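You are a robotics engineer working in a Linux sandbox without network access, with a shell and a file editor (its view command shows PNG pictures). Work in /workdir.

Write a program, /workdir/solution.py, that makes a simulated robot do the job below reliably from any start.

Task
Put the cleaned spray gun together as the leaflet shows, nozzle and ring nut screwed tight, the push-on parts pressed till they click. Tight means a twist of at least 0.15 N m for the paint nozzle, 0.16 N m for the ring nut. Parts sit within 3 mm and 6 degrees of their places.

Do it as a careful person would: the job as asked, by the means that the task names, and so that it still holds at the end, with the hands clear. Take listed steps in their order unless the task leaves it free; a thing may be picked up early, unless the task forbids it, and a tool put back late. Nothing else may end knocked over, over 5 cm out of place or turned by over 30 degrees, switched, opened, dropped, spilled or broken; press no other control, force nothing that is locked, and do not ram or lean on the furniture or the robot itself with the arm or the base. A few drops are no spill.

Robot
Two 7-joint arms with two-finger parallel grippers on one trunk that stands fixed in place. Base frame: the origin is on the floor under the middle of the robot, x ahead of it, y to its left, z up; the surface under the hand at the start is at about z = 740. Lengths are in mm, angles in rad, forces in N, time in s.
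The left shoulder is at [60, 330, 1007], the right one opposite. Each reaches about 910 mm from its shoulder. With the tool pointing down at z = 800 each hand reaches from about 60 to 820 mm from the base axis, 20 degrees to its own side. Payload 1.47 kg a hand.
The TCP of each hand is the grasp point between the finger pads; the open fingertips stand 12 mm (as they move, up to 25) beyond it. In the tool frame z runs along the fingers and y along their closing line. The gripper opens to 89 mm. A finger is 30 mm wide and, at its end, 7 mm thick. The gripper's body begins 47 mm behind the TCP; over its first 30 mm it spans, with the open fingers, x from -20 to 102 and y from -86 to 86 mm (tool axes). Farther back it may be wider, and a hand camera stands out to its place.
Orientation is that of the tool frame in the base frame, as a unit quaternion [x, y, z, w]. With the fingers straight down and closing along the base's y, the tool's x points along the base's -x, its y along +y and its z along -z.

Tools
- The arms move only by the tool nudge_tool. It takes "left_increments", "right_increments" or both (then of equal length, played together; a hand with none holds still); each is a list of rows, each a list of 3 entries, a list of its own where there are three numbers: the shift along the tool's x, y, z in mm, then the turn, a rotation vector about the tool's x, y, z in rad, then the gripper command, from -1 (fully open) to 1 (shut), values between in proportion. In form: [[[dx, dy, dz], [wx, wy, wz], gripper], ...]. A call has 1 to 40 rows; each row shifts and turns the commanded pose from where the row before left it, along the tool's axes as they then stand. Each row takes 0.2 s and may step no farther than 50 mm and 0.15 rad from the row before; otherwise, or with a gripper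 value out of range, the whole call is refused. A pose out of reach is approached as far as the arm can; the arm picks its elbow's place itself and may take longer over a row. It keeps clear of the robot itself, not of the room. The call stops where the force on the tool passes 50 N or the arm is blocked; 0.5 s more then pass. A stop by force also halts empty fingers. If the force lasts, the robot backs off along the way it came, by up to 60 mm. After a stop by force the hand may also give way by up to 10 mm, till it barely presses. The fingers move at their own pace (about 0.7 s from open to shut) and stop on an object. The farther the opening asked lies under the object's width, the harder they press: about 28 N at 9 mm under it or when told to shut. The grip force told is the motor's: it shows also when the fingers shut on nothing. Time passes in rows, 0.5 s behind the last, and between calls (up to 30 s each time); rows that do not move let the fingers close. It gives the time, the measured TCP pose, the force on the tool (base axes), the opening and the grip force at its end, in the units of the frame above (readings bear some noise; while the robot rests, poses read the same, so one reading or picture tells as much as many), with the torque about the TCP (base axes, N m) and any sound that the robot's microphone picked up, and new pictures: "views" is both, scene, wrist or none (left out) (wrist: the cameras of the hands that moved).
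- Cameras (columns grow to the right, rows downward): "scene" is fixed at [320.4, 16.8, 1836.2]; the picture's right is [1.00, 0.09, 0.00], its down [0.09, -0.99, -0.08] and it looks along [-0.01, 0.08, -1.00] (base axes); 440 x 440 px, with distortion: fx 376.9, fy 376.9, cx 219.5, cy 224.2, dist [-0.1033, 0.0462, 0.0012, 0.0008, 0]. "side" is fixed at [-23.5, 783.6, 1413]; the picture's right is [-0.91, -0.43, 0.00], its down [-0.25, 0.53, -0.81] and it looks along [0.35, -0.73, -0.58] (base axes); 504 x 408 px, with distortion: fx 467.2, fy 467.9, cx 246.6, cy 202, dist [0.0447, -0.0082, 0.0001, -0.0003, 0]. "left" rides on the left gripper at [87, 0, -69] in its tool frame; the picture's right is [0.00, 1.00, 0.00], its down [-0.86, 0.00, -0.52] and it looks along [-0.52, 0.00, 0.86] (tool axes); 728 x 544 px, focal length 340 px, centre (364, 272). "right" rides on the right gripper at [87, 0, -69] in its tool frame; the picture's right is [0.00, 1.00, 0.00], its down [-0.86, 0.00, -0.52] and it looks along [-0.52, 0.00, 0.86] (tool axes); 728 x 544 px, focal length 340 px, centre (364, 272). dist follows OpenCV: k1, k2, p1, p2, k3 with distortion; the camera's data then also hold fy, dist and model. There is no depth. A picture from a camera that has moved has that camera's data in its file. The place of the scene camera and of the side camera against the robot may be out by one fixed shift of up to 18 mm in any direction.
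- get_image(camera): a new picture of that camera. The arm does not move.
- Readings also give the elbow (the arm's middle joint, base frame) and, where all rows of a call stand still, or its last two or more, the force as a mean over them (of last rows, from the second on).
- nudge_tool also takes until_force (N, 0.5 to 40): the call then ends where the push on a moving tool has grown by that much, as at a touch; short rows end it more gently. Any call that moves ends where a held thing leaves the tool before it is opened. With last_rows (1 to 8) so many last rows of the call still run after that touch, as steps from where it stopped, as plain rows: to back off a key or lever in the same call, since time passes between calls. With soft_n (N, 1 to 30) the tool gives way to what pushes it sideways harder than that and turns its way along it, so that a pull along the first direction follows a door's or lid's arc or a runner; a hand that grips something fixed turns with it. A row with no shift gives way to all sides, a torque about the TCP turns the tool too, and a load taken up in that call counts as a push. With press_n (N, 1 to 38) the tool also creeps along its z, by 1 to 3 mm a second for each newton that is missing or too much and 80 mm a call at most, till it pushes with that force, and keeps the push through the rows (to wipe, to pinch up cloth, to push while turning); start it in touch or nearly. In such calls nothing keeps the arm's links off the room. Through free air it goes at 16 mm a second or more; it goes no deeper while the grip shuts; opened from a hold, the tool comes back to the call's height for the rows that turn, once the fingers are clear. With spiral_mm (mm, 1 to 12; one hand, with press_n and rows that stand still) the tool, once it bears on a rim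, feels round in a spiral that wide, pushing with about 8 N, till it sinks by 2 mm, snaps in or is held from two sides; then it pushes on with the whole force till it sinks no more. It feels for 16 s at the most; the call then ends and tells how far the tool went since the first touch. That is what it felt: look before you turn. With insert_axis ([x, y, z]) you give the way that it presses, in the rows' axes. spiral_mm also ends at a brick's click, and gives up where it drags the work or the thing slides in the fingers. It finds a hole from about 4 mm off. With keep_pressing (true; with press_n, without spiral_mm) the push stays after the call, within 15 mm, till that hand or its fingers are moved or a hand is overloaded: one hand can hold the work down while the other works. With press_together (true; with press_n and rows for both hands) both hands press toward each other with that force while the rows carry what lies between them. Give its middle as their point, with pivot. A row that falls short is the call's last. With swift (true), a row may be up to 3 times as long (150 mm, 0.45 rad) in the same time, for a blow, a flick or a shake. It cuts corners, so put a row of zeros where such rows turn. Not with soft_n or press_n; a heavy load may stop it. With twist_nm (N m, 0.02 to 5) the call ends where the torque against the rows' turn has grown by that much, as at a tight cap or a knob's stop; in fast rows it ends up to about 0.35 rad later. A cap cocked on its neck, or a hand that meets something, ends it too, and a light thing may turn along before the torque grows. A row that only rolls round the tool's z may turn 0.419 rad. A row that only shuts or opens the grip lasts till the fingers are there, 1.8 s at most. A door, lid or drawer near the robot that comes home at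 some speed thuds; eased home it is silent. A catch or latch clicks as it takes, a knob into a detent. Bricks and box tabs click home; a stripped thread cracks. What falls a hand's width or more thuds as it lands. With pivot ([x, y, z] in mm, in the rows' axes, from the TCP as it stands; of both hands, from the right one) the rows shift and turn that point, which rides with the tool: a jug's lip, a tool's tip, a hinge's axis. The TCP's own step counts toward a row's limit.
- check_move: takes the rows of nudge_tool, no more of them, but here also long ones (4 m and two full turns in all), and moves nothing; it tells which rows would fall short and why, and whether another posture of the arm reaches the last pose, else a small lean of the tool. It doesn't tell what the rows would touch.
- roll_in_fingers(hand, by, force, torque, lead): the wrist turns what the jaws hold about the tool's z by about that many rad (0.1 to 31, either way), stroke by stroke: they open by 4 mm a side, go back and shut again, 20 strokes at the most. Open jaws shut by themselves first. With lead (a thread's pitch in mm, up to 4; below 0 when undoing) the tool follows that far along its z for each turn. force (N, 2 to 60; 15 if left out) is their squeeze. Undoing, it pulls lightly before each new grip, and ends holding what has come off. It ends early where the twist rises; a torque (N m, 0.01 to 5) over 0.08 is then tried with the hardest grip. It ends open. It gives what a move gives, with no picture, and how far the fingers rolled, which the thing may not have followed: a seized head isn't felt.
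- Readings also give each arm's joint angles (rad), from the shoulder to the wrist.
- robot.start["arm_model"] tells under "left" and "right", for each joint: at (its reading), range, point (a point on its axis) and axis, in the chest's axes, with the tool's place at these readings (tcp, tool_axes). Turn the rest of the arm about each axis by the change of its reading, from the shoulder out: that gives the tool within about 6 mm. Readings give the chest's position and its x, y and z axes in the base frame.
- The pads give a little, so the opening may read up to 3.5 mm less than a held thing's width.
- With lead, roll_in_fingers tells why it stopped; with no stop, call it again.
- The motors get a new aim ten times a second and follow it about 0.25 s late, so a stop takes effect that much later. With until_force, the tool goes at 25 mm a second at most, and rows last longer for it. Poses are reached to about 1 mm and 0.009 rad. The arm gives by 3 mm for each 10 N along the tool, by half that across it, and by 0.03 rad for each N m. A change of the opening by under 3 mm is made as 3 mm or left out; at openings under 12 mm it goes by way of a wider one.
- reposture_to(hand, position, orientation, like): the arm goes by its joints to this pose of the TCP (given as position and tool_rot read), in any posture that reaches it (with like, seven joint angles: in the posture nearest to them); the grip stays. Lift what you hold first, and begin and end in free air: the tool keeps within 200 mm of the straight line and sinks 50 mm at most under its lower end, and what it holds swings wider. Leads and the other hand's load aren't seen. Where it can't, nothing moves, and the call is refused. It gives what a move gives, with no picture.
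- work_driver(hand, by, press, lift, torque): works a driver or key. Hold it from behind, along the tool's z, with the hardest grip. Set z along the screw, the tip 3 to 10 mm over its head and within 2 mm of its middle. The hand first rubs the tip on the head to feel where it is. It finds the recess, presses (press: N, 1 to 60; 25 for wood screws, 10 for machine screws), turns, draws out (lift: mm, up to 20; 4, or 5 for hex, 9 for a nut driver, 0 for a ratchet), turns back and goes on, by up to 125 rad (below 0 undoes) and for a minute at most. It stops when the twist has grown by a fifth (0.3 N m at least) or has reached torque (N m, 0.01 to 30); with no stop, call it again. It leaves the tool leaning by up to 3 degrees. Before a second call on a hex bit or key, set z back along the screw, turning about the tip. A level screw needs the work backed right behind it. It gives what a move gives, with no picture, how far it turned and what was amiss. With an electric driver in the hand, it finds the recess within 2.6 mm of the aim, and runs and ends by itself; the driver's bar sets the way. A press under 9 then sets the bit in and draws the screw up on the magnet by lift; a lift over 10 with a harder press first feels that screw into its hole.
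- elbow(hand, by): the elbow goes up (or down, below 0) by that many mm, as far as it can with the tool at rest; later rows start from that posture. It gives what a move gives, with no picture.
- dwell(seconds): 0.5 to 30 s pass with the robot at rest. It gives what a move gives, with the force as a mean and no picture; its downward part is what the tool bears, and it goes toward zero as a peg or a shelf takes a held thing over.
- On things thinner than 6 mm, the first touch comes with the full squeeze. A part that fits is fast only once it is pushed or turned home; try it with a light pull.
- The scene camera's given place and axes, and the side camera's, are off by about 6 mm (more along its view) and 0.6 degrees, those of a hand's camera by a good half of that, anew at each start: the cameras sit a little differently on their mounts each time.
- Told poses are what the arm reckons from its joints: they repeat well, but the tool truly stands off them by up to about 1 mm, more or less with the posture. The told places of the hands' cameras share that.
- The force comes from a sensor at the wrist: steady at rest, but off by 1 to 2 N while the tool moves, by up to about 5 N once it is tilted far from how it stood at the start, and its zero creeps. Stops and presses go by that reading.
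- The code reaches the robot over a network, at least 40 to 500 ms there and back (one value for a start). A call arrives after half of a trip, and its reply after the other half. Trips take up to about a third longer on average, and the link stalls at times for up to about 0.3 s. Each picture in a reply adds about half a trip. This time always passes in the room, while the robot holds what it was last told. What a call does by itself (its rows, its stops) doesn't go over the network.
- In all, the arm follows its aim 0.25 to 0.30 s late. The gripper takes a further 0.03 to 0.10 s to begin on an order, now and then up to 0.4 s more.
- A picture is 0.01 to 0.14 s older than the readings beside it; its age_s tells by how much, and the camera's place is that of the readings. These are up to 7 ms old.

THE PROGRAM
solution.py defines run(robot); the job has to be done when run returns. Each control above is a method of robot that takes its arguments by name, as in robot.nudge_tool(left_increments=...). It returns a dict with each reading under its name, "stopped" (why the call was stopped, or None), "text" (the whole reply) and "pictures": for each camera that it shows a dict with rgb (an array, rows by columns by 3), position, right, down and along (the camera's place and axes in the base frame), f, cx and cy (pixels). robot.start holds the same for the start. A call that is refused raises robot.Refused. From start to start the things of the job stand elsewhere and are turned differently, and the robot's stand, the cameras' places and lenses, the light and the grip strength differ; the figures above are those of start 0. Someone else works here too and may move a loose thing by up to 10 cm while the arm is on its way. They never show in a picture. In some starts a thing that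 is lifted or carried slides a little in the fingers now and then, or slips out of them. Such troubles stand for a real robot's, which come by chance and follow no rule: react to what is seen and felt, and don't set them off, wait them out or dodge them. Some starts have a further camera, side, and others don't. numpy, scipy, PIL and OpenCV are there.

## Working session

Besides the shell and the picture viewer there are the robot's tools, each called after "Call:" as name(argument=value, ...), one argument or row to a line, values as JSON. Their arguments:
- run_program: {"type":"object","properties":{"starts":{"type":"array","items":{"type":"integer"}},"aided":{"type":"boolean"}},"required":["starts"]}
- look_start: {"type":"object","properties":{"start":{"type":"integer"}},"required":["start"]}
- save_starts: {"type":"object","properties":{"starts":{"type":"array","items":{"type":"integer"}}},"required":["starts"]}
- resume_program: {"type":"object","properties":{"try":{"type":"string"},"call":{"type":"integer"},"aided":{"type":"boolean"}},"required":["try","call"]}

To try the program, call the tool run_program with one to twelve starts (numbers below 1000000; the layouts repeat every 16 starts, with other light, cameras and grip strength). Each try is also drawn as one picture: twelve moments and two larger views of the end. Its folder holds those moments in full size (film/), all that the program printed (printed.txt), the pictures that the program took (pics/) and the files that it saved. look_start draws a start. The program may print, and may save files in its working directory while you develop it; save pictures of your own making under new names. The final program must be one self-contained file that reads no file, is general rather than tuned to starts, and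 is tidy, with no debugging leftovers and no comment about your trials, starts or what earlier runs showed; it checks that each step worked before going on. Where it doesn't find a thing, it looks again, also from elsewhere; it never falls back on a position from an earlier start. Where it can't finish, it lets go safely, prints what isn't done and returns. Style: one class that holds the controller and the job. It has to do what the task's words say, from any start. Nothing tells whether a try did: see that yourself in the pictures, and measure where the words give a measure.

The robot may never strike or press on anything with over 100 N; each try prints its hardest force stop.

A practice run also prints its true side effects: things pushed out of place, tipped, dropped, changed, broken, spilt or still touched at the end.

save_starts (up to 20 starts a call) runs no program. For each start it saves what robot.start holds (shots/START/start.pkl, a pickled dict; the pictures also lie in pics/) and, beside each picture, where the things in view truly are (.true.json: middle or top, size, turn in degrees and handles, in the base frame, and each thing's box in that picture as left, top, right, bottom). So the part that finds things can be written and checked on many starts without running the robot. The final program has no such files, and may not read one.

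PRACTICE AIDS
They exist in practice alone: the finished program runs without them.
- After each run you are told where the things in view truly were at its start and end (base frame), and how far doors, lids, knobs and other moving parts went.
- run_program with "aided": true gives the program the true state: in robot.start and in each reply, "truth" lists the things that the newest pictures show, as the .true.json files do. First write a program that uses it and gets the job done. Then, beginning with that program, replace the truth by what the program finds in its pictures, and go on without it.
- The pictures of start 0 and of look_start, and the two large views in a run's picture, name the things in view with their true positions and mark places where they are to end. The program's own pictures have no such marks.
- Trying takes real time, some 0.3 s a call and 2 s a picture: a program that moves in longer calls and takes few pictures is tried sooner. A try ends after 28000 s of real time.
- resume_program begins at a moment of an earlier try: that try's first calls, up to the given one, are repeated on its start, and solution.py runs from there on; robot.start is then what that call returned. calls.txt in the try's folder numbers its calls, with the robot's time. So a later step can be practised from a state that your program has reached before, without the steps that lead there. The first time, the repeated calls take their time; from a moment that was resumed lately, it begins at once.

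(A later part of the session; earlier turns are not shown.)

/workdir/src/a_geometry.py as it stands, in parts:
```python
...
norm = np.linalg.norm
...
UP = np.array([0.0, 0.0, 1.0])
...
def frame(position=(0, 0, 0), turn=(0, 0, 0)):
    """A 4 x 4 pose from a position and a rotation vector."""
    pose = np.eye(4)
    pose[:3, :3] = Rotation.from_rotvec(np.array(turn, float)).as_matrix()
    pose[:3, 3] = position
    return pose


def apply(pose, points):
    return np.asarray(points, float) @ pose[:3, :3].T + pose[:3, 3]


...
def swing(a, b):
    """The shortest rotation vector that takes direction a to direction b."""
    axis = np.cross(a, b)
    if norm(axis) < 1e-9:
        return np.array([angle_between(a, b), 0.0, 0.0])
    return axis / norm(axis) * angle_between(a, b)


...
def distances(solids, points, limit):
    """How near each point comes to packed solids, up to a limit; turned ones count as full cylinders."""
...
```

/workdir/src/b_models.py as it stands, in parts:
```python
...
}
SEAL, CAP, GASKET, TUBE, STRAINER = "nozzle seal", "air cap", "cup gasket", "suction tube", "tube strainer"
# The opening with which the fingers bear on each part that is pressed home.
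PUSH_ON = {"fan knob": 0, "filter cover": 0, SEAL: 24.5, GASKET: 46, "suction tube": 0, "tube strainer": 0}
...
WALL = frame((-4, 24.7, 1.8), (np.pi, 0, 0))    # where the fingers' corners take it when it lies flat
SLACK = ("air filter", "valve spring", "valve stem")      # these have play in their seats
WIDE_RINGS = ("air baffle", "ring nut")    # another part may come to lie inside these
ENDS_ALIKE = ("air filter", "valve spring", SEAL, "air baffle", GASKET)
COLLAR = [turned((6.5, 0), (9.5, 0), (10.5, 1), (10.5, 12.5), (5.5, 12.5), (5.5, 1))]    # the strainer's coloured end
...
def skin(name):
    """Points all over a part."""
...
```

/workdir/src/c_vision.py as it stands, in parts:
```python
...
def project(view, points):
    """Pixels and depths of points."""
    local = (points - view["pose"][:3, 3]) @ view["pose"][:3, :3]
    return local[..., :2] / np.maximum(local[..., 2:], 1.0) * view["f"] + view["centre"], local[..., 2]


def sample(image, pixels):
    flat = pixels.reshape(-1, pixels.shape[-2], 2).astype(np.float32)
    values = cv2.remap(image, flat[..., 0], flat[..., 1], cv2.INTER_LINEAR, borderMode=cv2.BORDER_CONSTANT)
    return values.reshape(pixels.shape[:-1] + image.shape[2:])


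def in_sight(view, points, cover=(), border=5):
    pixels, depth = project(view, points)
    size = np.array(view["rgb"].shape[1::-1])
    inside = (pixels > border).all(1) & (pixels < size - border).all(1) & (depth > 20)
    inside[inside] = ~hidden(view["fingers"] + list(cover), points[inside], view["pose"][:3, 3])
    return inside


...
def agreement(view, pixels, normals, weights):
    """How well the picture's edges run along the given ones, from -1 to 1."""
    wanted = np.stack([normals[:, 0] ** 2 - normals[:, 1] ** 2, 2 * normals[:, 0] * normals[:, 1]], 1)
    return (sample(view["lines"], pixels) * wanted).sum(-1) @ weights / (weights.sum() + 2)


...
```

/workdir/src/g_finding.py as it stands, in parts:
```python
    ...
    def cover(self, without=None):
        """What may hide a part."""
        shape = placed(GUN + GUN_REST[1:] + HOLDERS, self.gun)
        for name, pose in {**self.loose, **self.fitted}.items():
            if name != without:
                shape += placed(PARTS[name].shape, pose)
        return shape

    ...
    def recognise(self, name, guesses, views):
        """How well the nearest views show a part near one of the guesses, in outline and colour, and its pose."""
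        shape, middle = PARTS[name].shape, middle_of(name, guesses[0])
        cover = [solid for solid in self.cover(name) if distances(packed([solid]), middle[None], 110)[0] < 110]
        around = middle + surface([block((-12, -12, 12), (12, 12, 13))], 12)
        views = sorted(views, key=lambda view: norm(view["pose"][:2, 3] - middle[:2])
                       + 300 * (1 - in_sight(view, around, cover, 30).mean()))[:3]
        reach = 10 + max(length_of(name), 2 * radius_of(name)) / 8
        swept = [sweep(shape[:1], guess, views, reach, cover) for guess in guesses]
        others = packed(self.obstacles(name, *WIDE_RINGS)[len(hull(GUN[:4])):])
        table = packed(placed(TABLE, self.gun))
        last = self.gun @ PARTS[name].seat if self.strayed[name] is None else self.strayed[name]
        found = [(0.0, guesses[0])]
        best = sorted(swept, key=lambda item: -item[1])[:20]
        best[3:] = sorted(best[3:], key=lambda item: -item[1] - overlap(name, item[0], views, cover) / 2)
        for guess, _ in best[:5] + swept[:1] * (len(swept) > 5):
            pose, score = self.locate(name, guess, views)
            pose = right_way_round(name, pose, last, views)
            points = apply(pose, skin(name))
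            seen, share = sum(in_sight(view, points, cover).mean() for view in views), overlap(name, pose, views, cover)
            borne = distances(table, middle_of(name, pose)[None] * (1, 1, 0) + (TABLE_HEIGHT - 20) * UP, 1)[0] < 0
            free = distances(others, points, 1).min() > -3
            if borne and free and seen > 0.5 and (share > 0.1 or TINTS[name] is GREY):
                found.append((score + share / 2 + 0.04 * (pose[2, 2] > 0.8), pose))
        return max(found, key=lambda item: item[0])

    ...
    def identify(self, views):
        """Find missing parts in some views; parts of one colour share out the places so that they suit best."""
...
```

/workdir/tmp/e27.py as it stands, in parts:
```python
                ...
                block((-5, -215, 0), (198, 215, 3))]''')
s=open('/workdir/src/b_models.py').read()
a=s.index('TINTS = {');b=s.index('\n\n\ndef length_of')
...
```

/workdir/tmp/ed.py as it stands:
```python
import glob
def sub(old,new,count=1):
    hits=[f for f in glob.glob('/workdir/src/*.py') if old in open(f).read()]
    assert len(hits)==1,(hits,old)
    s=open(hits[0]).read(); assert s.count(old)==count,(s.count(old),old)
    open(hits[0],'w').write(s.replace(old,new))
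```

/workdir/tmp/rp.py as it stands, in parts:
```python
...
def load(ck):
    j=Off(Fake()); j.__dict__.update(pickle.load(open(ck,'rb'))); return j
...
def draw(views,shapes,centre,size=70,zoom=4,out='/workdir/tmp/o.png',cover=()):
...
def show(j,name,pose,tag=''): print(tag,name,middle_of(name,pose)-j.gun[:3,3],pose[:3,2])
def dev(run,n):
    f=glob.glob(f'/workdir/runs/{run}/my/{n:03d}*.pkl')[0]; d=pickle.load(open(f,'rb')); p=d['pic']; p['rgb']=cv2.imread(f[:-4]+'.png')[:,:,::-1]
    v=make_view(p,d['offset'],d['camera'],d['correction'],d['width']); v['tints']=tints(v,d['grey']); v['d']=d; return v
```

```bash
cd /workdir && cat src/c_vision.py
```

```text
# ---------------------------------------------------------------- pictures
# A view is a dict: the picture, the camera's pose, and what may hide things in it.

def told_pose(picture):
    axes = np.array([picture["right"], picture["down"], picture["along"]]).T
    return frame(picture["position"], Rotation.from_matrix(axes).as_rotvec())


def make_view(picture, offset, mount, correction, width):
    rgb = np.asarray(picture["rgb"], np.float32)
    soft = cv2.GaussianBlur(rgb, (0, 0), 1.0)
    gx, gy = cv2.Sobel(soft, -1, 1, 0) / 8, cv2.Sobel(soft, -1, 0, 1) / 8
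    power = (gx * gx + gy * gy).sum(2)
    floor = 0.1 + 2 * np.sqrt(np.percentile(power, 25)) + 0.02 * norm(cv2.GaussianBlur(rgb, (0, 0), 2), axis=2)
    lines = np.dstack([(gx * gx - gy * gy).sum(2), 2 * (gx * gy).sum(2)]) / (np.sqrt(power) + floor)[..., None] ** 2
    told = shifted(told_pose(picture), offset)
    tool = told @ inv(mount)
    return dict(rgb=cv2.GaussianBlur(rgb, (0, 0), 0.6), lines=np.float32(lines), floor=np.float32(floor),
                told=told, pose=told @ correction, tool=tool, fingers=placed(fingers(width, 0.7), tool),
                f=picture["f"], centre=np.array([picture["cx"], picture["cy"]]) - 0.5)


def project(view, points):
    """Pixels and depths of points."""
    local = (points - view["pose"][:3, 3]) @ view["pose"][:3, :3]
    return local[..., :2] / np.maximum(local[..., 2:], 1.0) * view["f"] + view["centre"], local[..., 2]


def sample(image, pixels):
    flat = pixels.reshape(-1, pixels.shape[-2], 2).astype(np.float32)
    values = cv2.remap(image, flat[..., 0], flat[..., 1], cv2.INTER_LINEAR, borderMode=cv2.BORDER_CONSTANT)
    return values.reshape(pixels.shape[:-1] + image.shape[2:])


def in_sight(view, points, cover=(), border=5):
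    pixels, depth = project(view, points)
    size = np.array(view["rgb"].shape[1::-1])
    inside = (pixels > border).all(1) & (pixels < size - border).all(1) & (depth > 20)
    inside[inside] = ~hidden(view["fingers"] + list(cover), points[inside], view["pose"][:3, 3])
    return inside


def outline(view, shape, cover=(), spacing=2.5):
    """The visible edges of a placed shape: points, pixels, normals in the picture and weights."""
    eye = view["pose"][:3, 3]
    points, tangents, contour = edges(shape, eye, spacing * norm(shape[0][1][:3, 3] - eye) / view["f"])
    keep = in_sight(view, points, cover)
    points, tangents, contour = points[keep], tangents[keep], contour[keep]
    pixels, depth = project(view, points)
    along = (project(view, points + 0.1 * tangents)[0] - pixels) * (10 * depth / view["f"])[:, None]
    length = np.maximum(norm(along, axis=1), 1e-9)
    normals = np.stack([along[:, 1], -along[:, 0]], 1) / length[:, None]
    return points, pixels, normals, np.minimum(length, 1) * np.where(contour, 1.0, 0.4)


def agreement(view, pixels, normals, weights):
    """How well the picture's edges run along the given ones, from -1 to 1."""
    wanted = np.stack([normals[:, 0] ** 2 - normals[:, 1] ** 2, 2 * normals[:, 0] * normals[:, 1]], 1)
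    return (sample(view["lines"], pixels) * wanted).sum(-1) @ weights / (weights.sum() + 2)


def best_shift(view, pixels, normals, weights, reach):
    """The shift of an outline, in pixels, that suits the picture best, and the agreement there."""
    steps = np.arange(-reach, reach + 1, 1.0 if reach < 12 else 1.5)
    shifts = np.stack(np.meshgrid(steps, steps), -1).reshape(-1, 2)
    scores = agreement(view, pixels + shifts[:, None], normals, weights)
    return shifts[scores.argmax()], scores.max()


def nearest_edges(view, pixels, normals, reach):
    """For each outline pixel, the offset of the picture's edge along its normal and how clear that edge is."""
    offsets = np.arange(-reach - 1, reach + 1.01, 0.25)
    across = pixels[:, None] + offsets[:, None] * normals[:, None]
    along = normals[:, None, ::-1] * (1, -1)
    colours = sum(sample(view["rgb"], across + k * along) for k in (-1, 0, 1)) / 3
    slope = norm(colours[:, 6:] - colours[:, :-6], axis=2)
    before, here, after, offsets = slope[:, :-2], slope[:, 1:-1], slope[:, 2:], offsets[4:-4]
    merit = ((here > before) & (here >= after)) * np.sqrt(here) * np.exp(-0.5 * (offsets / (0.6 * reach)) ** 2)
    best = np.arange(len(pixels)), merit.argmax(1)
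    bend = np.minimum(before[best] - 2 * here[best] + after[best], -1e-6)
    offset = offsets[best[1]] + 0.25 * np.clip(0.5 * (before[best] - after[best]) / bend, -1, 1)
    return offset, np.clip(here[best] / sample(view["floor"], pixels) / 5 - 0.25, 0, 1) * (merit[best] > 0)


def fit(shape, pose, views, leeway, cover=(), reaches=(4, 3, 2, 1.5, 1.5), axes=np.eye(3), expected=None):
    """Move a shape's pose till its edges lie on those in the views.

    leeway: how far, along and about the axes, the pose may plausibly lie from the expected one (mm, rad).
    """
    expected = pose if expected is None else expected
    middle = np.mean([apply(at, bounds(kind, figures).mean(0)) for kind, at, figures in shape[:1]], 0)
    stiffness = 1 / np.array(leeway, float) ** 2
    for reach in reaches:
        centre = apply(pose, middle)
        rows, misses, weights = [], [], []
        for view in views:
            points, pixels, normals, weight = outline(view, placed(shape, pose), cover)
            if len(points) < 8:
                continue
            offset, clearness = nearest_edges(view, pixels, normals, reach)
            camera = view["pose"][:3, :3]
            depth = project(view, points)[1][:, None]
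            pull = (view["f"] * normals @ camera[:, :2].T
                    - np.outer(((pixels - view["centre"]) * normals).sum(1), camera[:, 2])) / depth
            rows.append(np.hstack([pull @ axes, np.cross(points - centre, pull) @ axes]))
            misses.append(offset)
            weights.append(weight * clearness)
        if not rows:
            break
        rows, misses, weights = np.vstack(rows), np.concatenate(misses), np.concatenate(weights)
        gone = np.concatenate([(centre - apply(expected, middle)) @ axes, turn_of(pose @ inv(expected)) @ axes])
        change = np.zeros(6)
        for _ in range(5):
            trust = weights / (1 + ((misses - rows @ change) / (0.3 * reach)) ** 2) / (0.5 + 0.5 * reach)
            change = np.linalg.solve(rows.T @ (rows * trust[:, None]) + np.diag(stiffness),
                                     rows.T @ (trust * misses) - stiffness * gone)
        pose = frame(centre + axes @ change[:3], axes @ change[3:]) @ shifted(pose, -centre)
    return pose


def support(shape, pose, views, cover=()):
    """The agreement of a placed shape with the views, and how much outline that rests on."""
    total = amount = 0.0
    for view in views:
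        _, pixels, normals, weights = outline(view, placed(shape, pose), cover)
        if len(pixels):
            total += agreement(view, pixels, normals, weights) * weights.sum()
            amount += weights.sum()
    return total / max(amount, 1e-9), amount


def slide(shape, pose, view, reach, plane=UP, cover=()):
    """Slide a shape, square to a direction, to where its outline suits the view best."""
    points, pixels, normals, weights = outline(view, placed(shape, pose), cover, 4.0)
    if len(points) < 6:
        return pose, -1.0
    shift, score = best_shift(view, pixels, normals, weights, reach)
    centre, eye = points.mean(0), view["pose"][:3, 3]
    ray = view["pose"][:3, :3] @ np.append((project(view, centre)[0] + shift - view["centre"]) / view["f"], 1)
    return shifted(pose, eye + ray * ((centre - eye) @ plane) / (ray @ plane) - centre), score


def stand_on_table(shape, guesses, view):
    """The pose on the table, near one of the guesses, that suits a view from above best, and its support."""
    fits = []
    for pose, _ in sorted((slide(shape, guess, view, 30) for guess in guesses), key=lambda item: -item[1])[:4]:
        pose = slide(shape, pose, view, 8)[0]
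        pose = fit(shape, pose, [view], (20, 20, 3, 0.01, 0.01, 0.3), reaches=(6, 6, 4, 3, 2))
        fits.append((pose, support(shape, pose, [view])[0]))
    return max(fits, key=lambda item: item[1], default=(None, 0.0))


def sweep(shape, pose, views, reach, cover=()):
    """Slide a shape along the table to where its outline suits all the views best."""
    steps = np.arange(-reach, reach + 0.1, 1.25)
    offsets = np.stack(np.meshgrid(steps, steps, 0), -1).reshape(-1, 3)
    total, amount = np.zeros(len(offsets)), 1e-9
    for view in views:
        points, pixels, normals, weights = outline(view, placed(shape, pose), cover, 4.0)
        if len(points):
            shifts = project(view, points.mean(0) + offsets)[0] - project(view, points.mean(0))[0]
            total += agreement(view, pixels + shifts[:, None], normals, weights) * weights.sum()
            amount += weights.sum()
    return shifted(pose, offsets[total.argmax()]), total.max() / amount


def onto_level(view, pixels, height):
    """Where the rays through the pixels meet a level plane."""
    rays = np.concatenate([(pixels - view["centre"]) / view["f"], np.ones(np.shape(pixels)[:-1] + (1,))], -1)
    rays, eye = rays @ view["pose"][:3, :3].T, view["pose"][:3, 3]
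    return eye + rays * (height - eye[2]) / np.minimum(rays[..., 2:], -1e-3)


def tints(view, grey):
    """The picture as hue, saturation, brightness and contrast, against the table's grey."""
    hue, saturation, brightness = cv2.split(cv2.cvtColor(view["rgb"] / grey, cv2.COLOR_RGB2HSV))
    pale = brightness * (saturation < 0.25)
    detail = cv2.morphologyEx(brightness, cv2.MORPH_TOPHAT, np.ones((15, 15))) * (pale > 0.6)
    contrast = cv2.dilate(np.maximum(detail, pale - 1.1), np.ones((3, 3)))
    return np.dstack([(hue + 60) % 360 - 60, saturation, brightness, contrast])


def tinted(view, tint, pixels):
    """Which of the pixels have a colour."""
    low, high = np.transpose(tint)
    columns, rows = np.clip(np.round(pixels).astype(int), 0, np.array(view["rgb"].shape[1::-1]) - 1).T
    values = view["tints"][rows, columns]
    return ((values >= low) & (values <= high)).all(1)


def overlap(name, pose, views, cover):
    """How well a part's silhouette coincides with the patch of its colour, from 0 to 1."""
    shape, both, either = placed(COLLAR if name == STRAINER else PARTS[name].shape, pose), 0, 1
    for view in views:
        corners, eye = project(view, apply(pose, skin(name)))[0], view["pose"][:3, 3]
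        spans = [np.linspace(low - 8, high + 8, 30) for low, high in zip(corners.min(0), corners.max(0))]
        pixels = np.stack(np.meshgrid(*spans), -1).reshape(-1, 2)
        pixels = pixels[in_sight(view, onto_level(view, pixels, middle_of(name, pose)[2]), cover)]
        behind = onto_level(view, pixels, TABLE_HEIGHT - 5)
        inside, coloured = hidden(shape, behind, eye), tinted(view, TINTS[name], pixels)
        if name == STRAINER and (eye - middle_of(name, pose)) @ pose[:3, 2] > 0:
            inside &= ~hidden(placed(MESH, pose), behind, eye)
        both, either = both + (inside & coloured).sum(), either + (inside | coloured).sum()
    return both / either


def colour_share(name, pose, views, cover):
    """How much of a part that is in sight has its colour, from 0 to 1."""
    points, tint = apply(pose, skin(name))[::3], PALE if TINTS[name] is GREY else TINTS[name]
    found = [tinted(view, tint, project(view, points[in_sight(view, points, cover)])[0]) for view in views]
    return sum(map(np.sum, found)) / (sum(map(len, found)) + 1)


def askew(name, seat, views):
    """The poses, tilted over its seat, that put most of a part on its colour."""
    middle = frame(length_of(name) / 2 * UP)
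    points, found = skin(name)[::len(skin(name)) // 70], []
    for tilt, slope in product(radians(np.arange(7, 64, 7)), circle(24)):
        pose = seat @ middle @ frame(turn=tilt * np.cross(UP, slope)) @ inv(middle)
        offsets = [aside * slope + up * UP for aside in (-4, -2, 0, 2, 4, 6) for up in range(2, 32, 2)] @ seat[:3, :3].T
        moved = (apply(pose, points) + offsets[:, None]).reshape(-1, 3)
        hits = sum(tinted(view, TINTS[name], project(view, moved)[0]) for view in views)
        shares = hits.reshape(len(offsets), -1).mean(1)
        found.append((shares.max(), shifted(pose, offsets[shares.argmax()])))
    return [pose for _, pose in sorted(found, key=lambda item: -item[0])[:5]]


def horns_found(pose, views):
    """The air cap's pose, turned about its axis to where the views show its horns."""
    return max(spun(pose, 10)[:18], key=lambda turned_pose: support(PARTS[CAP].shape[1:], turned_pose, views)[0])


def right_way_round(name, pose, last, views):
    """The pose, reversed if the part's dark band is at the other end.

    A part whose ends look alike is taken to be upright, to lie much as it last did, or to have toppled over.
    """
    poses = pose, reversed_pose(name, pose)
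    if name in ENDS_ALIKE:
        away = (middle_of(name, pose) - middle_of(name, last)) * (1, 1, 0)
        return poses[int(pose[:3, 2] @ (3 * UP + 2 * last[:3, 2] + away / (norm(away) + 10)) < 0)]
    if name not in DARK_BAND:
        return pose
    bands = np.array([apply(way, DARK_BAND[name] * UP) for way in poses])
    shade = np.zeros(2)
    for view in views:
        if in_sight(view, bands).all():
            sight = view["pose"][:3, 3] - bands
            sight -= np.outer(sight @ pose[:3, 2], pose[:3, 2])
            facing = bands + sight / norm(sight, axis=1)[:, None] * PARTS[name].width / 2
            shade += sample(view["rgb"], project(view, facing)[0])[:, 1]
    return poses[shade.argmin()]


def teal_spots(view):
    """The places on the table under the two largest patches of the gun's colour."""
    red, green, blue = view["rgb"].transpose(2, 0, 1)
    teal = ((green > 1.4 * red + 8) & (blue > 1.3 * red + 8) & (green > 0.75 * blue)).astype(np.uint8)
    _, _, stats, centres = cv2.connectedComponentsWithStats(cv2.dilate(teal, np.ones((5, 5), np.uint8)))
    largest = 1 + np.argsort(-stats[1:, cv2.CC_STAT_AREA])[:2]
    return onto_level(view, centres[largest], TABLE_HEIGHT + 70) - 70 * UP


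def peaks(shares, blur, span, least):
    """Flat indices of the highest peaks in an array that reach a share of the very highest."""
    shares = gaussian_filter(shares, blur, mode="mirror")
    found = np.flatnonzero((shares == maximum_filter(shares, span)) & (shares > max(0.004, least * shares.max())))
    return found[np.argsort(-shares.ravel()[found])[:8]]


def hand_eye(sightings, gun):
    """The camera's correction and the gun's pose that best explain (told camera, gun as seen) pairs."""
    middle = frame((0, 0, 110))

    def misses(x):
        errors = [inv(gun @ frame(x[6:9], x[9:]) @ middle) @ told @ frame(x[:3], x[3:6]) @ seen @ middle
                  for told, seen in sightings]
        return np.concatenate([np.append(error[:3, 3], 120 * turn_of(error)) for error in errors]
                              + [0.05 * x[:3], 20 * x[3:6]])

    x = least_squares(misses, np.zeros(12), loss="soft_l1", f_scale=0.3, x_scale=([1] * 3 + [0.01] * 3) * 2).x
    found = gun @ frame(x[6:9], x[9:]) @ middle
    return frame(x[:3], x[3:6]), frame(found[:3, 3], turn_of(found) * UP) @ inv(middle)
```

```bash
cd /workdir && cat > tmp/t1.py <<'EOF'
exec(open('/workdir/tmp/rp.py').read())
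run='083_start122'
vs=[dev(run,n) for n in (82,85,87,88,89,91)]
for v in vs:
    t=[t for t in v['d']['truth'] if t['name']=='valve spring']; print(t and (np.array(t[0]['centre'])-v['d']['gun'][:3,3],t[0]['yaw']))
ims=[]
draw(vs,[],np.array([509,333,752.]),size=65,zoom=4)
EOF
python3 tmp/t1.py
```

```text
(array([ 38.52, 181.25,  11.23]), 136.0)
(array([ 75.52, 216.25,  11.23]), 136.0)
(array([ 83.52, 224.25,  11.23]), 136.0)
(array([ 83.52, 224.25,  11.23]), 136.0)
(array([ 83.52, 224.25,  11.23]), 136.0)
(array([ 83.52, 224.25,  11.23]), 136.0)
```

View /workdir/tmp/o.png

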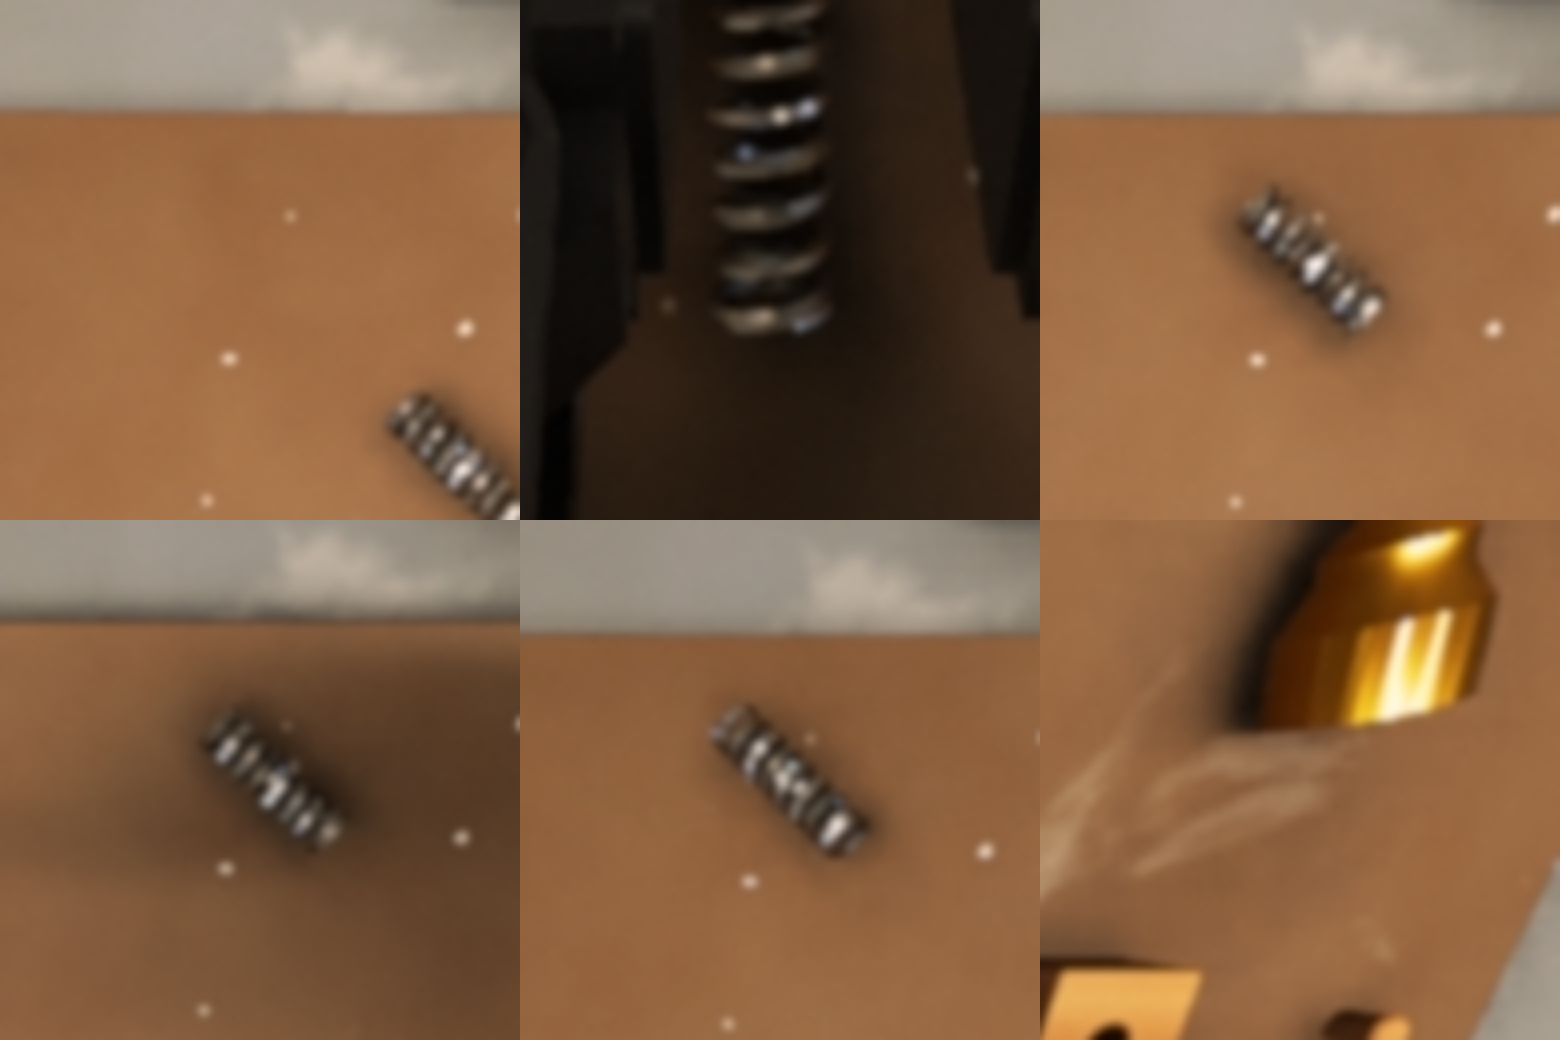

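```bash
cd /workdir && grep -n "^def edges" -A45 src/a_geometry.py; for d in runs/08[0-3]_start*; do echo -n "$(basename $d): "; awk '/^=====/{exit} /candidate valve spring/{print $4}' $d/log.txt | sort -r | head -3 | tr '\n' ' '; echo; done 2>/dev/null | head -40
```

```text
184:def edges(shape, eye, step):
185-    """The shape's edges as seen from the eye: points, tangents and whether they are contours."""
186-    found = []
187-    for kind, at, figures in shape:
188-        local_eye = (eye - at[:3, 3]) @ at[:3, :3]
189-        for points, tangents, outward, contour in (turned_edges if kind == "turned" else block_edges)(
190-                figures, local_eye, step):
191-            found.append((apply(at, points), tangents @ at[:3, :3].T, outward @ at[:3, :3].T, contour))
192-    points, tangents, outward, contour = map(np.concatenate, zip(*found))
193-    seen = ~hidden(shape, points + 0.1 * outward, eye)
194-    return points[seen], tangents[seen], contour[seen]
195-
196-
197-def bounds(kind, figures):
198-    if kind == "block":
199-        return figures
200-    radius = figures[:, 0].max()
201-    return np.array([[-radius, -radius, figures[:, 1].min()], [radius, radius, figures[:, 1].max()]])
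202-
203-
204-def packed(shape):
205-    """A shape as arrays for quick distances: axes, middles, half sizes, roundness and half extents."""
206-    limits = np.array([bounds(kind, figures) for kind, _, figures in shape])
207-    poses = np.array([at for _, at, _ in shape])
208-    axes, halves = poses[:, :3, :3], (limits[:, 1] - limits[:, 0]) / 2
209-    return (axes, np.einsum("nij,nj->ni", axes, limits.mean(1)) + poses[:, :3, 3], halves,
210-            [kind == "turned" for kind, _, _ in shape], np.einsum("nij,nj->ni", abs(axes), halves))
211-
212-
213-def distances(solids, points, limit):
214-    """How near each point comes to packed solids, up to a limit; turned ones count as full cylinders."""
215-    axes, middles, halves, rounded, extents = solids
216-    points = np.ascontiguousarray(points.T)
217-    low, high = points.min(1, initial=np.inf) - limit, points.max(1, initial=-np.inf) + limit
218-    nearest = np.full(points.shape[1], float(limit))
219-    for i in np.flatnonzero(((middles + extents > low) & (middles - extents < high)).all(1)):
220-        gaps = abs(axes[i].T @ (points - middles[i][:, None]))
221-        if rounded[i]:
222-            gaps[1] = np.sqrt(gaps[0] ** 2 + gaps[1] ** 2)
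223-        gaps = (gaps - halves[i][:, None])[int(rounded[i]):]
224-        nearest = np.minimum(nearest, np.sqrt((np.maximum(gaps, 0) ** 2).sum(0)) + np.minimum(gaps.max(0), 0))
225-    return nearest
226-
227-
228-def hull(shape, margin=0.0):
229-    """The shape, grown by a margin, with each turned solid as a stack of full cylinders."""
080_start105: 
081_start106: 0.83 0.56 0.35 
081_start107: 0.60 0.58 0.40 
081_start108: 0.76 0.51 0.34 
081_start109: 0.71 0.54 0.36 
081_start110: 0.72 0.51 0.36 
081_start111: 0.71 0.56 0.37 
081_start112: 0.81 0.49 0.35 
081_start113: 0.72 0.55 0.35 
082_start114: 0.67 0.40 0.39 
082_start115: 0.81 0.48 0.42 
082_start116: 0.66 0.52 0.35 
082_start117: 0.71 0.50 0.31 
082_start118: 0.71 0.49 0.46 
082_start119: 0.67 0.47 0.34 
083_start120: 0.67 0.57 0.32 
083_start121: 0.85 0.61 0.40 
083_start122: 0.68 0.56 0.40 
083_start123: 0.72 0.56 0.33 
083_start124: 0.72 0.49 0.35 
083_start125: 0.58 0.49 0.37 
083_start126: 0.70 0.47 0.35 
083_start127: 0.79 0.59 0.38 
083_start128: 0.64 0.48 0.37 
083_start129: 0.69 0.51 0.34 
083_start130: 0.77 0.38 0.35 
083_start131: 0.70 0.49 0.31 
```

```bash
cd /workdir && cat > tmp/t2.py <<'EOF'
exec(open('/workdir/tmp/rp.py').read())
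import re
def coiled(pose, views, cover):
    """How well the views show a spring's coils, as stripes across its axis."""
    points = apply(pose, skin("valve spring"))
    outward = points - pose[:3, 3]
    outward -= np.outer(outward @ pose[:3, 2], pose[:3, 2])
    total = amount = 0.0
    for view in views:
        sight = view["pose"][:3, 3] - points
        facing = np.maximum((outward * sight).sum(1) / norm(outward, axis=1) / norm(sight, axis=1) - 0.3, 0)
        facing *= in_sight(view, points, cover)
        pixels = project(view, points)[0]
        along = project(view, points + 0.01 * np.cross(pose[:3, 2], outward))[0] - pixels
        normals = along[:, ::-1] * (1, -1) / norm(along, axis=1)[:, None]
        total += agreement(view, pixels, normals, facing) * facing.sum()
        amount += facing.sum()
    return total / max(amount, 1e-9)
N='valve spring'
runs=sys.argv[1:]
for run in runs:
    L=open(f'/workdir/runs/{run}/log.txt').read().split('\n')
    pics=[];group=[];done=set()
    j=load(f'/workdir/runs/{run}/my/ck_knob.ck') if glob.glob(f'/workdir/runs/{run}/my/ck_knob.ck') else None
    if j is None: continue
    out=[];last=None
    for l in L:
        m=re.match(r'look \w+ my/(\d+)_(\w+?)_',l)
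        if m:
            if last=='c' or m.group(2)!='overlook': group=[]
            last='l'
            if m.group(2)=='overlook': group.append(int(m.group(1)))
        m=re.match(r'\s+candidate valve spring (\S+) \[(.*?)\] \[(.*?)\]',l)
        if m and group:
            last='c'
            sc=float(m.group(1)); mid=np.array(m.group(2).split(),float)+j.gun[:3,3]; ax=np.array(m.group(3).split(),float); ax/=norm(ax)
            if sc<0.28: continue
            key=(tuple(group),tuple((mid/4).round()))
            if key in done: continue
            done.add(key)
            pose=frame(mid,swing(UP,ax))@frame(-17.8*UP)
            vs=sorted((dev(run,n) for n in group),key=lambda v:norm(v['pose'][:2,3]-mid[:2]))[:3]
            t=[t for v in vs for t in v['d']['truth'] or [] if t['name']==N]
            true=bool(t) and norm(np.array(t[0]['centre'])-mid)<6
            j.loose,j.fitted=vs[0]['d']['loose'],vs[0]['d']['fitted']
            print(run,group[-1],'TRUE ' if true else 'false','lying' if abs(ax[2])<0.5 else 'stand','%.2f coil %.2f'%(sc,coiled(pose,vs,j.cover(N))),flush=True)
EOF
nproc; ls -d runs/083_* runs/082_* | xargs -n1 basename | xargs -P 6 -n 3 python3 tmp/t2.py > tmp/coil.txt; python3 - <<'EOF'
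import collections,numpy as np
g=collections.defaultdict(list)
for l in open('/workdir/tmp/coil.txt'):
    a=l.split(); g[a[2],a[3]].append((float(a[4]),float(a[6])))
for k,v in g.items():
    v=np.array(v); print(k,len(v),'score',np.percentile(v[:,0],[0,10,50,90,100]).round(2),'coil',np.percentile(v[:,1],[0,10,50,90,100]).round(2))
EOF
```

```text
2
('TRUE', 'stand') 28 score [0.55 0.65 0.7  0.81 0.85] coil [0.   0.01 0.1  0.25 0.41]
('false', 'stand') 55 score [0.28 0.28 0.37 0.52 0.61] coil [-0.18 -0.07  0.04  0.17  0.31]
('false', 'lying') 44 score [0.28 0.3  0.36 0.44 0.57] coil [-0.33 -0.3   0.04  0.11  0.16]
('TRUE', 'lying') 12 score [0.37 0.39 0.44 0.51 0.6 ] coil [0.04 0.08 0.12 0.15 0.16]
```

```bash
cd /workdir && python3 - <<'EOF'
s=open('tmp/t2.py').read()
a=s.index('def coiled'); b=s.index("N='valve spring'")
s=s[:a]+'''def coiled(pose, views, cover):
    """How strongly the views show a spring's coils, as a ripple of the brightness along its near side."""
    axis, ripples = apply(pose, np.arange(3, 33, 1.2)[:, None] * UP), []
    for view in views:
        sight = np.cross(np.cross(pose[:3, 2], view["pose"][:3, 3] - axis[12]), pose[:3, 2])
        points = axis + 5.5 * sight / norm(sight)
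        if in_sight(view, points, cover).all():
            shade = sample(view["rgb"], project(view, points)[0]).sum(1)
            ripples.append(np.median(abs(shade[4:] + shade[:-4] - 2 * shade[2:-2])) / (shade.mean() + 30))
    return np.mean(ripples or 0)
'''+s[b:]
open('tmp/t2.py','w').write(s)
EOF
cat > tmp/st.py <<'EOF'
import collections,numpy as np
g=collections.defaultdict(list)
for l in open('/workdir/tmp/coil.txt'):
    a=l.split(); g[a[2],a[3]].append((float(a[4]),float(a[6])))
for k,v in g.items():
    v=np.array(v); print(k,len(v),'score',np.percentile(v[:,0],[0,10,50,90,100]).round(2),'coil',np.percentile(v[:,1],[0,10,50,90,100]).round(2))
EOF
ls -d runs/083_* runs/082_* | xargs -n1 basename | xargs -P 2 -n 3 python3 tmp/t2.py > tmp/coil.txt; python3 tmp/st.py; grep "TRUE  lying" tmp/coil.txt; grep false tmp/coil.txt | sort -k7 -r | head -12
```

```text
('false', 'stand') 55 score [0.28 0.28 0.37 0.52 0.61] coil [0.   0.   0.03 0.06 0.12]
('TRUE', 'stand') 28 score [0.55 0.65 0.7  0.81 0.85] coil [0.04 0.09 0.17 0.3  0.37]
('false', 'lying') 44 score [0.28 0.3  0.36 0.44 0.57] coil [0.   0.   0.02 0.05 0.07]
('TRUE', 'lying') 12 score [0.37 0.39 0.44 0.51 0.6 ] coil [0.46 0.51 0.58 0.66 1.42]
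082_start115 155 TRUE  lying 0.51 coil 1.42
083_start122 73 TRUE  lying 0.60 coil 0.46
083_start122 82 TRUE  lying 0.49 coil 0.67
083_start122 89 TRUE  lying 0.41 coil 0.62
083_start122 99 TRUE  lying 0.37 coil 0.55
083_start122 114 TRUE  lying 0.43 coil 0.61
083_start122 123 TRUE  lying 0.44 coil 0.59
083_start122 133 TRUE  lying 0.44 coil 0.57
083_start122 148 TRUE  lying 0.39 coil 0.52
083_start122 157 TRUE  lying 0.43 coil 0.58
083_start122 167 TRUE  lying 0.44 coil 0.51
083_start122 182 TRUE  lying 0.40 coil 0.61
083_start122 82 false stand 0.28 coil 0.12
082_start115 29 false stand 0.48 coil 0.10
083_start127 29 false stand 0.59 coil 0.08
083_start130 29 false stand 0.38 coil 0.07
083_start129 29 false lying 0.34 coil 0.07
083_start131 29 false stand 0.31 coil 0.06
083_start127 29 false lying 0.31 coil 0.06
083_start124 29 false stand 0.49 coil 0.06
083_start124 29 false lying 0.29 coil 0.06
083_start120 29 false stand 0.32 coil 0.06
082_start116 29 false stand 0.52 coil 0.06
082_start115 29 false stand 0.29 coil 0.06
```

```bash
cd /workdir && cat > tmp/e39.py <<'EOF'
from ed import sub
sub('''def colour_share(name, pose, views, cover):
''','''def coils(pose, views, cover):
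    """How clearly the views show the spring's coils, as a ripple of the brightness along it, from 0 to 1."""
    axis, ripples = apply(pose, np.arange(3, 33, 1.2)[:, None] * UP), []
    for view in views:
        sight = np.cross(np.cross(pose[:3, 2], view["pose"][:3, 3] - axis.mean(0)), pose[:3, 2])
        crest = axis + 5.5 * sight / norm(sight)
        if in_sight(view, crest, cover).all():
            shade = sample(view["rgb"], project(view, crest)[0]).sum(1)
            ripples.append(np.median(abs(shade[4:] + shade[:-4] - 2 * shade[2:-2])) / (shade.mean() + 30))
    return min(2 * np.mean(ripples or 0), 1)


def colour_share(name, pose, views, cover):
''')
sub('''            free = distances(others, points, 1).min() > -3
''','''            free = distances(others, points, 1).min() > -3
            score += 0.25 * coils(pose, views, cover) if name == SPRING else 0
''')
import glob,re
for f in glob.glob('/workdir/src/*.py'):
    s=open(f).read()
    if f.endswith('b_models.py'):
        s=s.replace('''SEAL, CAP, GASKET, TUBE, STRAINER = "nozzle seal", "air cap", "cup gasket", "suction tube", "tube strainer"
''','''SPRING, SEAL, CAP = "valve spring", "nozzle seal", "air cap"
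GASKET, TUBE, STRAINER = "cup gasket", "suction tube", "tube strainer"
''')
        s=s.replace('("air filter", "valve spring", "valve stem")      #','("air filter", SPRING, "valve stem")    #').replace('("air filter", "valve spring", SEAL','("air filter", SPRING, SEAL')
    else: s=s.replace('"valve spring"','SPRING')
    open(f,'w').write(s)
EOF
cd tmp && python3 e39.py && cd .. && grep -n "SPRING" src/*.py | cut -c1-150; cat > tmp/t3.py <<'EOF'
exec(open('/workdir/tmp/rp.py').read())
run='083_start122'
j=load(f'/workdir/runs/{run}/my/ck_spring.ck')
vs=[dev(run,n) for n in (87,88,89)]
j.loose=vs[-1]['d']['loose']; j.strayed={SPRING:j.gun@frame((40,170,12),(1.57,0,0))}
j.identify(vs); show(j,SPRING,j.loose[SPRING])
EOF
python3 tmp/t3.py | tail -14
```

```text
src/b_models.py:98:SPRING, SEAL, CAP = "valve spring", "nozzle seal", "air cap"
src/b_models.py:107:SLACK = ("air filter", SPRING, "valve stem")    # these have play in their seats
src/b_models.py:109:ENDS_ALIKE = ("air filter", SPRING, SEAL, "air baffle", GASKET)
src/g_finding.py:130:            score += 0.25 * coils(pose, views, cover) if name == SPRING else 0
src/g_finding.py:172:                    moved += [name] * int(score < (0.15 if name == SPRING else 0.26))
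src/i_handling.py:198:            top = apply(self.fitted[SPRING], length_of(SPRING) * UP)
src/i_handling.py:299:        due = {SPRING: 0.45, STRAINER: 0.1}.get(name, 0.6)
   candidate valve spring 0.05 [ 51.52 133.52  12.07] [ 0.02 -1.   -0.02]
   candidate valve spring 0.67 [ 86.24 224.54  12.27] [-0.69 -0.73 -0.02]
   candidate valve spring 0.31 [36.93 82.86 21.73] [-0.01 -1.    0.07]
   candidate valve spring 0.16 [-176.24   96.17    6.1 ] [-0.03 -1.   -0.  ]
   candidate valve spring 0.24 [37.24 32.08 21.42] [ 0.   -1.    0.04]
   candidate valve spring 0.21 [37.31 -3.07 21.81] [-0.01 -1.    0.07]
   candidate valve spring 0.08 [-118.23   11.46   17.8 ] [-0. -0.  1.]
   candidate valve spring 0.23 [32.08 19.76 32.8 ] [0. 0. 1.]
   candidate valve spring 0.08 [ 61.24 145.76  23.8 ] [0. 0. 1.]
   candidate valve spring 0.31 [36.93 82.86 21.73] [-0.01 -1.    0.07]
   candidate valve spring 0.24 [37.24 32.08 21.42] [ 0.   -1.    0.04]
   candidate valve spring 0.15 [ 40.24 -35.92   6.32] [ 0.   -1.   -0.02]
 valve spring [ 86.24 224.54  12.27] [-0.69 -0.73 -0.02]
```

```bash
cd /workdir && ./s 083 120 seal 40; echo; ./s 083 121 seal 20; echo; ./s 083 125 seal 20; echo;  ./s 083 129 "paint nozzle" 20; ./s 083 129 "baffle" 20; grep -h "  seat " runs/083_start12[159]/log.txt | grep "seal\|baffle" | cut -c1-120
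```

```text
097 c 1.13 [-89.57 257.78 7.7 ] [-0. -0. 1.]
101 SETBACK the hand was stopped on its way
105 c 1.13 [-84.53 270.65 7.7 ] [-0. -0. 1.]
112 plan right direct True lean 6 az 66
112 CMP located err [1.87 0.48 0.43] tilt est 20.9 true 21.0
117 inserted to 4.1 of 7 [0.3 0.2 0.5]
121 pushed 0.1 [-1.9 -1.4 7.6] False

094 c 1.16 [-85.28 279.84 7.66] [-0. -0. 1.]
101 plan left direct True lean 7 az -50
101 CMP located err [-1.47 -0.47 0.7 ] tilt est 22.3 true 23.0
108 inserted to 1.4 of 7 [ 0.2 -0.1 0.5]
111 SETBACK it doesn't sit in its place
112 plan left direct True lean 7 az -55
112 CMP located err [-1.34 -0.6 0.28] tilt est 22.0 true 22.0
117 inserted to 1.9 of 7 [-0.2 -0.3 0.2]
121 pushed 0.2 [-2.2 1.2 7.7] False

088 c 1.01 [-85.28 280.14 7.71] [0. 0. 1.]
095 plan left direct True lean 22 az -33
095 CMP located err [ 1. -0.47 1.05] tilt est 49.7 true 49.0
101 inserted to 3.3 of 7 [-1.9 0.6 0.5]
104 SETBACK it doesn't sit in its place
105 plan left direct True lean 4 az -38
105 CMP located err [ 1.41 -0.27 0.26] tilt est 19.2 true 18.0
110 inserted to 2.9 of 7 [-0.6 -0.2 0.4]
114 pushed 0.1 [-2.3 1.8 7.4] False

 right direct False lean 4 az 1
108 CMP err [ 0.96 -0.67 1.22] tilt est 109.3 true 109.0
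114 c 0.64 [-162.32 16.05 14.87] [-0.71 -0.7 -0.02]
114 c 0.87 [-162.75 15.4 11.74] [-0.69 -0.66 -0.31]
114 left direct True lean 33 az -136
117 CMP err [-0.24 -1.6 0.78] tilt est 110.2 true 109.0
118 SETBACK paint nozzle it isn't in the fingers
122 c 0.83 [-157.02 21.55 15.66] [-0.72 -0.69 0.04]
122 left direct True lean 58 az 44
125 CMP err [ 0.62 -0.96 1. ] tilt est 93.0 true 90.0
131 inserted to 3.4 of 5.8 [ 0.8 -0.5 0.7]
 plan left direct True lean 15 az -165
138 CMP located err [ 1.17 -1.36 0.54] tilt est 0.0 true 0.0
143 inserted to 3.3 of 10 [-0.1 -0.1 0.5]
146 SETBACK it doesn't sit in its place
147 plan left direct True lean 7 az 4
147 CMP located err [ 0.69 -1.51 0.85] tilt est 6.6 true 6.0
152 inserted to 0.5 of 10 [-2.3 1. 6.1]
  seat nozzle seal score 0.32 height 4.2 tilt 0.7 [-0.15 -0.2 ] yaw 0.0
  seat nozzle seal score 0.61 height 5.9 tilt 22.3 [-0.56  0.01] yaw -0.4
  seat nozzle seal score 0.56 height 0.5 tilt 1.0 [-0.15  0.04] yaw 0.0
  seat nozzle seal score 0.65 height 5.4 tilt 22.0 [-0.23  0.08] yaw 0.9
  seat nozzle seal score 0.77 height -0.0 tilt 1.2 [-0.38  0.05] yaw -0.0
  seat nozzle seal score 0.71 height -0.4 tilt 2.1 [-0.4   0.06] yaw 0.1
  seat nozzle seal score 0.71 height 0.4 tilt 0.4 [-0.31  0.21] yaw -0.0
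  seat nozzle seal score 0.72 height 0.1 tilt 0.2 [-0.51  0.2 ] yaw -0.1
  seat air baffle score 0.68 height -0.3 tilt 0.5 [-0.06 -0.44] yaw -0.0
  seat nozzle seal score 0.47 height 6.4 tilt 1.5 [-0.41 -0.57] yaw 0.0
  seat nozzle seal score 0.57 height 15.4 tilt 49.7 [ 1.52 -2.28] yaw 0.0
  seat nozzle seal score 0.55 height 0.2 tilt 0.6 [-0.68  0.34] yaw 0.0
  seat nozzle seal score 0.53 height 4.6 tilt 19.3 [-0.52  0.27] yaw 1.0
  seat nozzle seal score 0.58 height -1.1 tilt 0.5 [-0.59 -0.13] yaw -0.0
  seat nozzle seal score 0.59 height -0.0 tilt 1.4 [-0.17 -0.57] yaw 0.0
  seat nozzle seal score 0.59 height 0.0 tilt 1.3 [-0.43 -0.33] yaw 0.0
  seat nozzle seal score 0.59 height -0.2 tilt 3.5 [-0.56 -0.75] yaw -0.1
  seat air baffle score 0.64 height -0.6 tilt 1.0 [-0.3  -0.48] yaw 0.0
  seat nozzle seal score 0.13 height 9.1 tilt 0.9 [0.2  0.44] yaw 0.0
  seat nozzle seal score 0.52 height 15.9 tilt 45.9 [1.6  1.36] yaw -1.6
  seat nozzle seal score 0.59 height -1.9 tilt 1.2 [ 0.36 -0.09] yaw 0.0
  seat nozzle seal score 0.63 height -0.2 tilt 0.9 [0.76 0.13] yaw -0.0
  seat nozzle seal score 0.64 height 0.1 tilt 0.6 [0.51 0.44] yaw 0.0
  seat nozzle seal score 0.61 height -0.3 tilt 0.4 [0.55 0.68] yaw 0.0
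  seat air baffle score 0.54 height 4.6 tilt 3.5 [ 0.14 -0.16] yaw -0.2
  seat air baffle score 0.59 height 2.3 tilt 6.6 [-0.45  0.57] yaw -0.2
  seat air baffle score 0.65 height -0.7 tilt 0.8 [0.18 0.03] yaw 0.0
```

```bash
cd /workdir && cp -r src src_bak12 && cat tmp/drop.py | tail -60 && ./cfg None 11
```

```text
exec(open('/workdir/tmp/full.py').read().split('def run(')[0])
class Drop(Full):
    """dev only: lets each listed part fall once while it is carried"""
    pending=False
    def mount(s,name):
        s.pending=name.split()[1] in DROPS
        s.rng=np.random.default_rng(abs(int(s.gun[0,3]*1000))+len(s.done)+SEED)
        super().mount(name)
    def travel(s,h,goal):
        if s.pending and s.hold and sys._getframe(1).f_code.co_name in('bring','thread_seal'):
            s.pending=False; poses=s.path(h,s.route(h,goal),40,0.14)
            k=max(2,int(len(poses)*s.rng.uniform(0.25,0.8))); rows=s.rows(h,poses[:k+2]); old=s.opening[h]
            for r in rows[-2:]: r[2]=float(1-2*(s.width(h)+14)/OPEN)
            s.call('nudge_tool',**{h+'_increments':rows[-40:]}); s.aim[h]=s.tool(h); s.grip(h,0); s.look(h)
            print('  DROPPED at',s.tool(h)[:3,3]-s.gun[:3,3]); s.true(s.hold.name)
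            raise Setback('(drop)')
        super().travel(h,goal)
CHAINS=[['fan knob'],['air filter','filter cover'],list(PARTS)[3:10],[GASKET],[TUBE,STRAINER]]
def run(robot):
    j=Drop(robot);bad=[]
    try:
        if RESUME: j.restore(RESUME[0]); j.reading=dict(robot.start); j.done=list(j.fitted)
        else: j.set_up()
        for chain in CHAINS:
            for name in chain:
                if name in j.done or RESUME and list(PARTS).index(name)<[n.split()[1] for n in PARTS].index(RESUME[0].split('ck_')[1][:-3]): continue
                if RESUME and name.split()[1] in RESUME[1:]: raise StopIteration
                try: j.mount(name); j.done.append(name)
                except Setback as e:
                    print('FAILED',e); j.true(name); bad.append(str(e)); j.stand_clear(); j.strayed.pop(name,None) if name not in j.loose else 0; break
    except StopIteration: pass
    except Exception: traceback.print_exc(file=sys.stdout); bad.append('CRASH')
    print('END t=%.0f real=%.0f'%(j.reading['time'],time.time()-j.t0))
    sys.stdout=j.out; print('FAILED:',bad,'t=%.0f'%j.reading['time'])
RESUME=None;SEED=11
DROPS=[n.split()[1] for n in PARTS]
2324 lines
```

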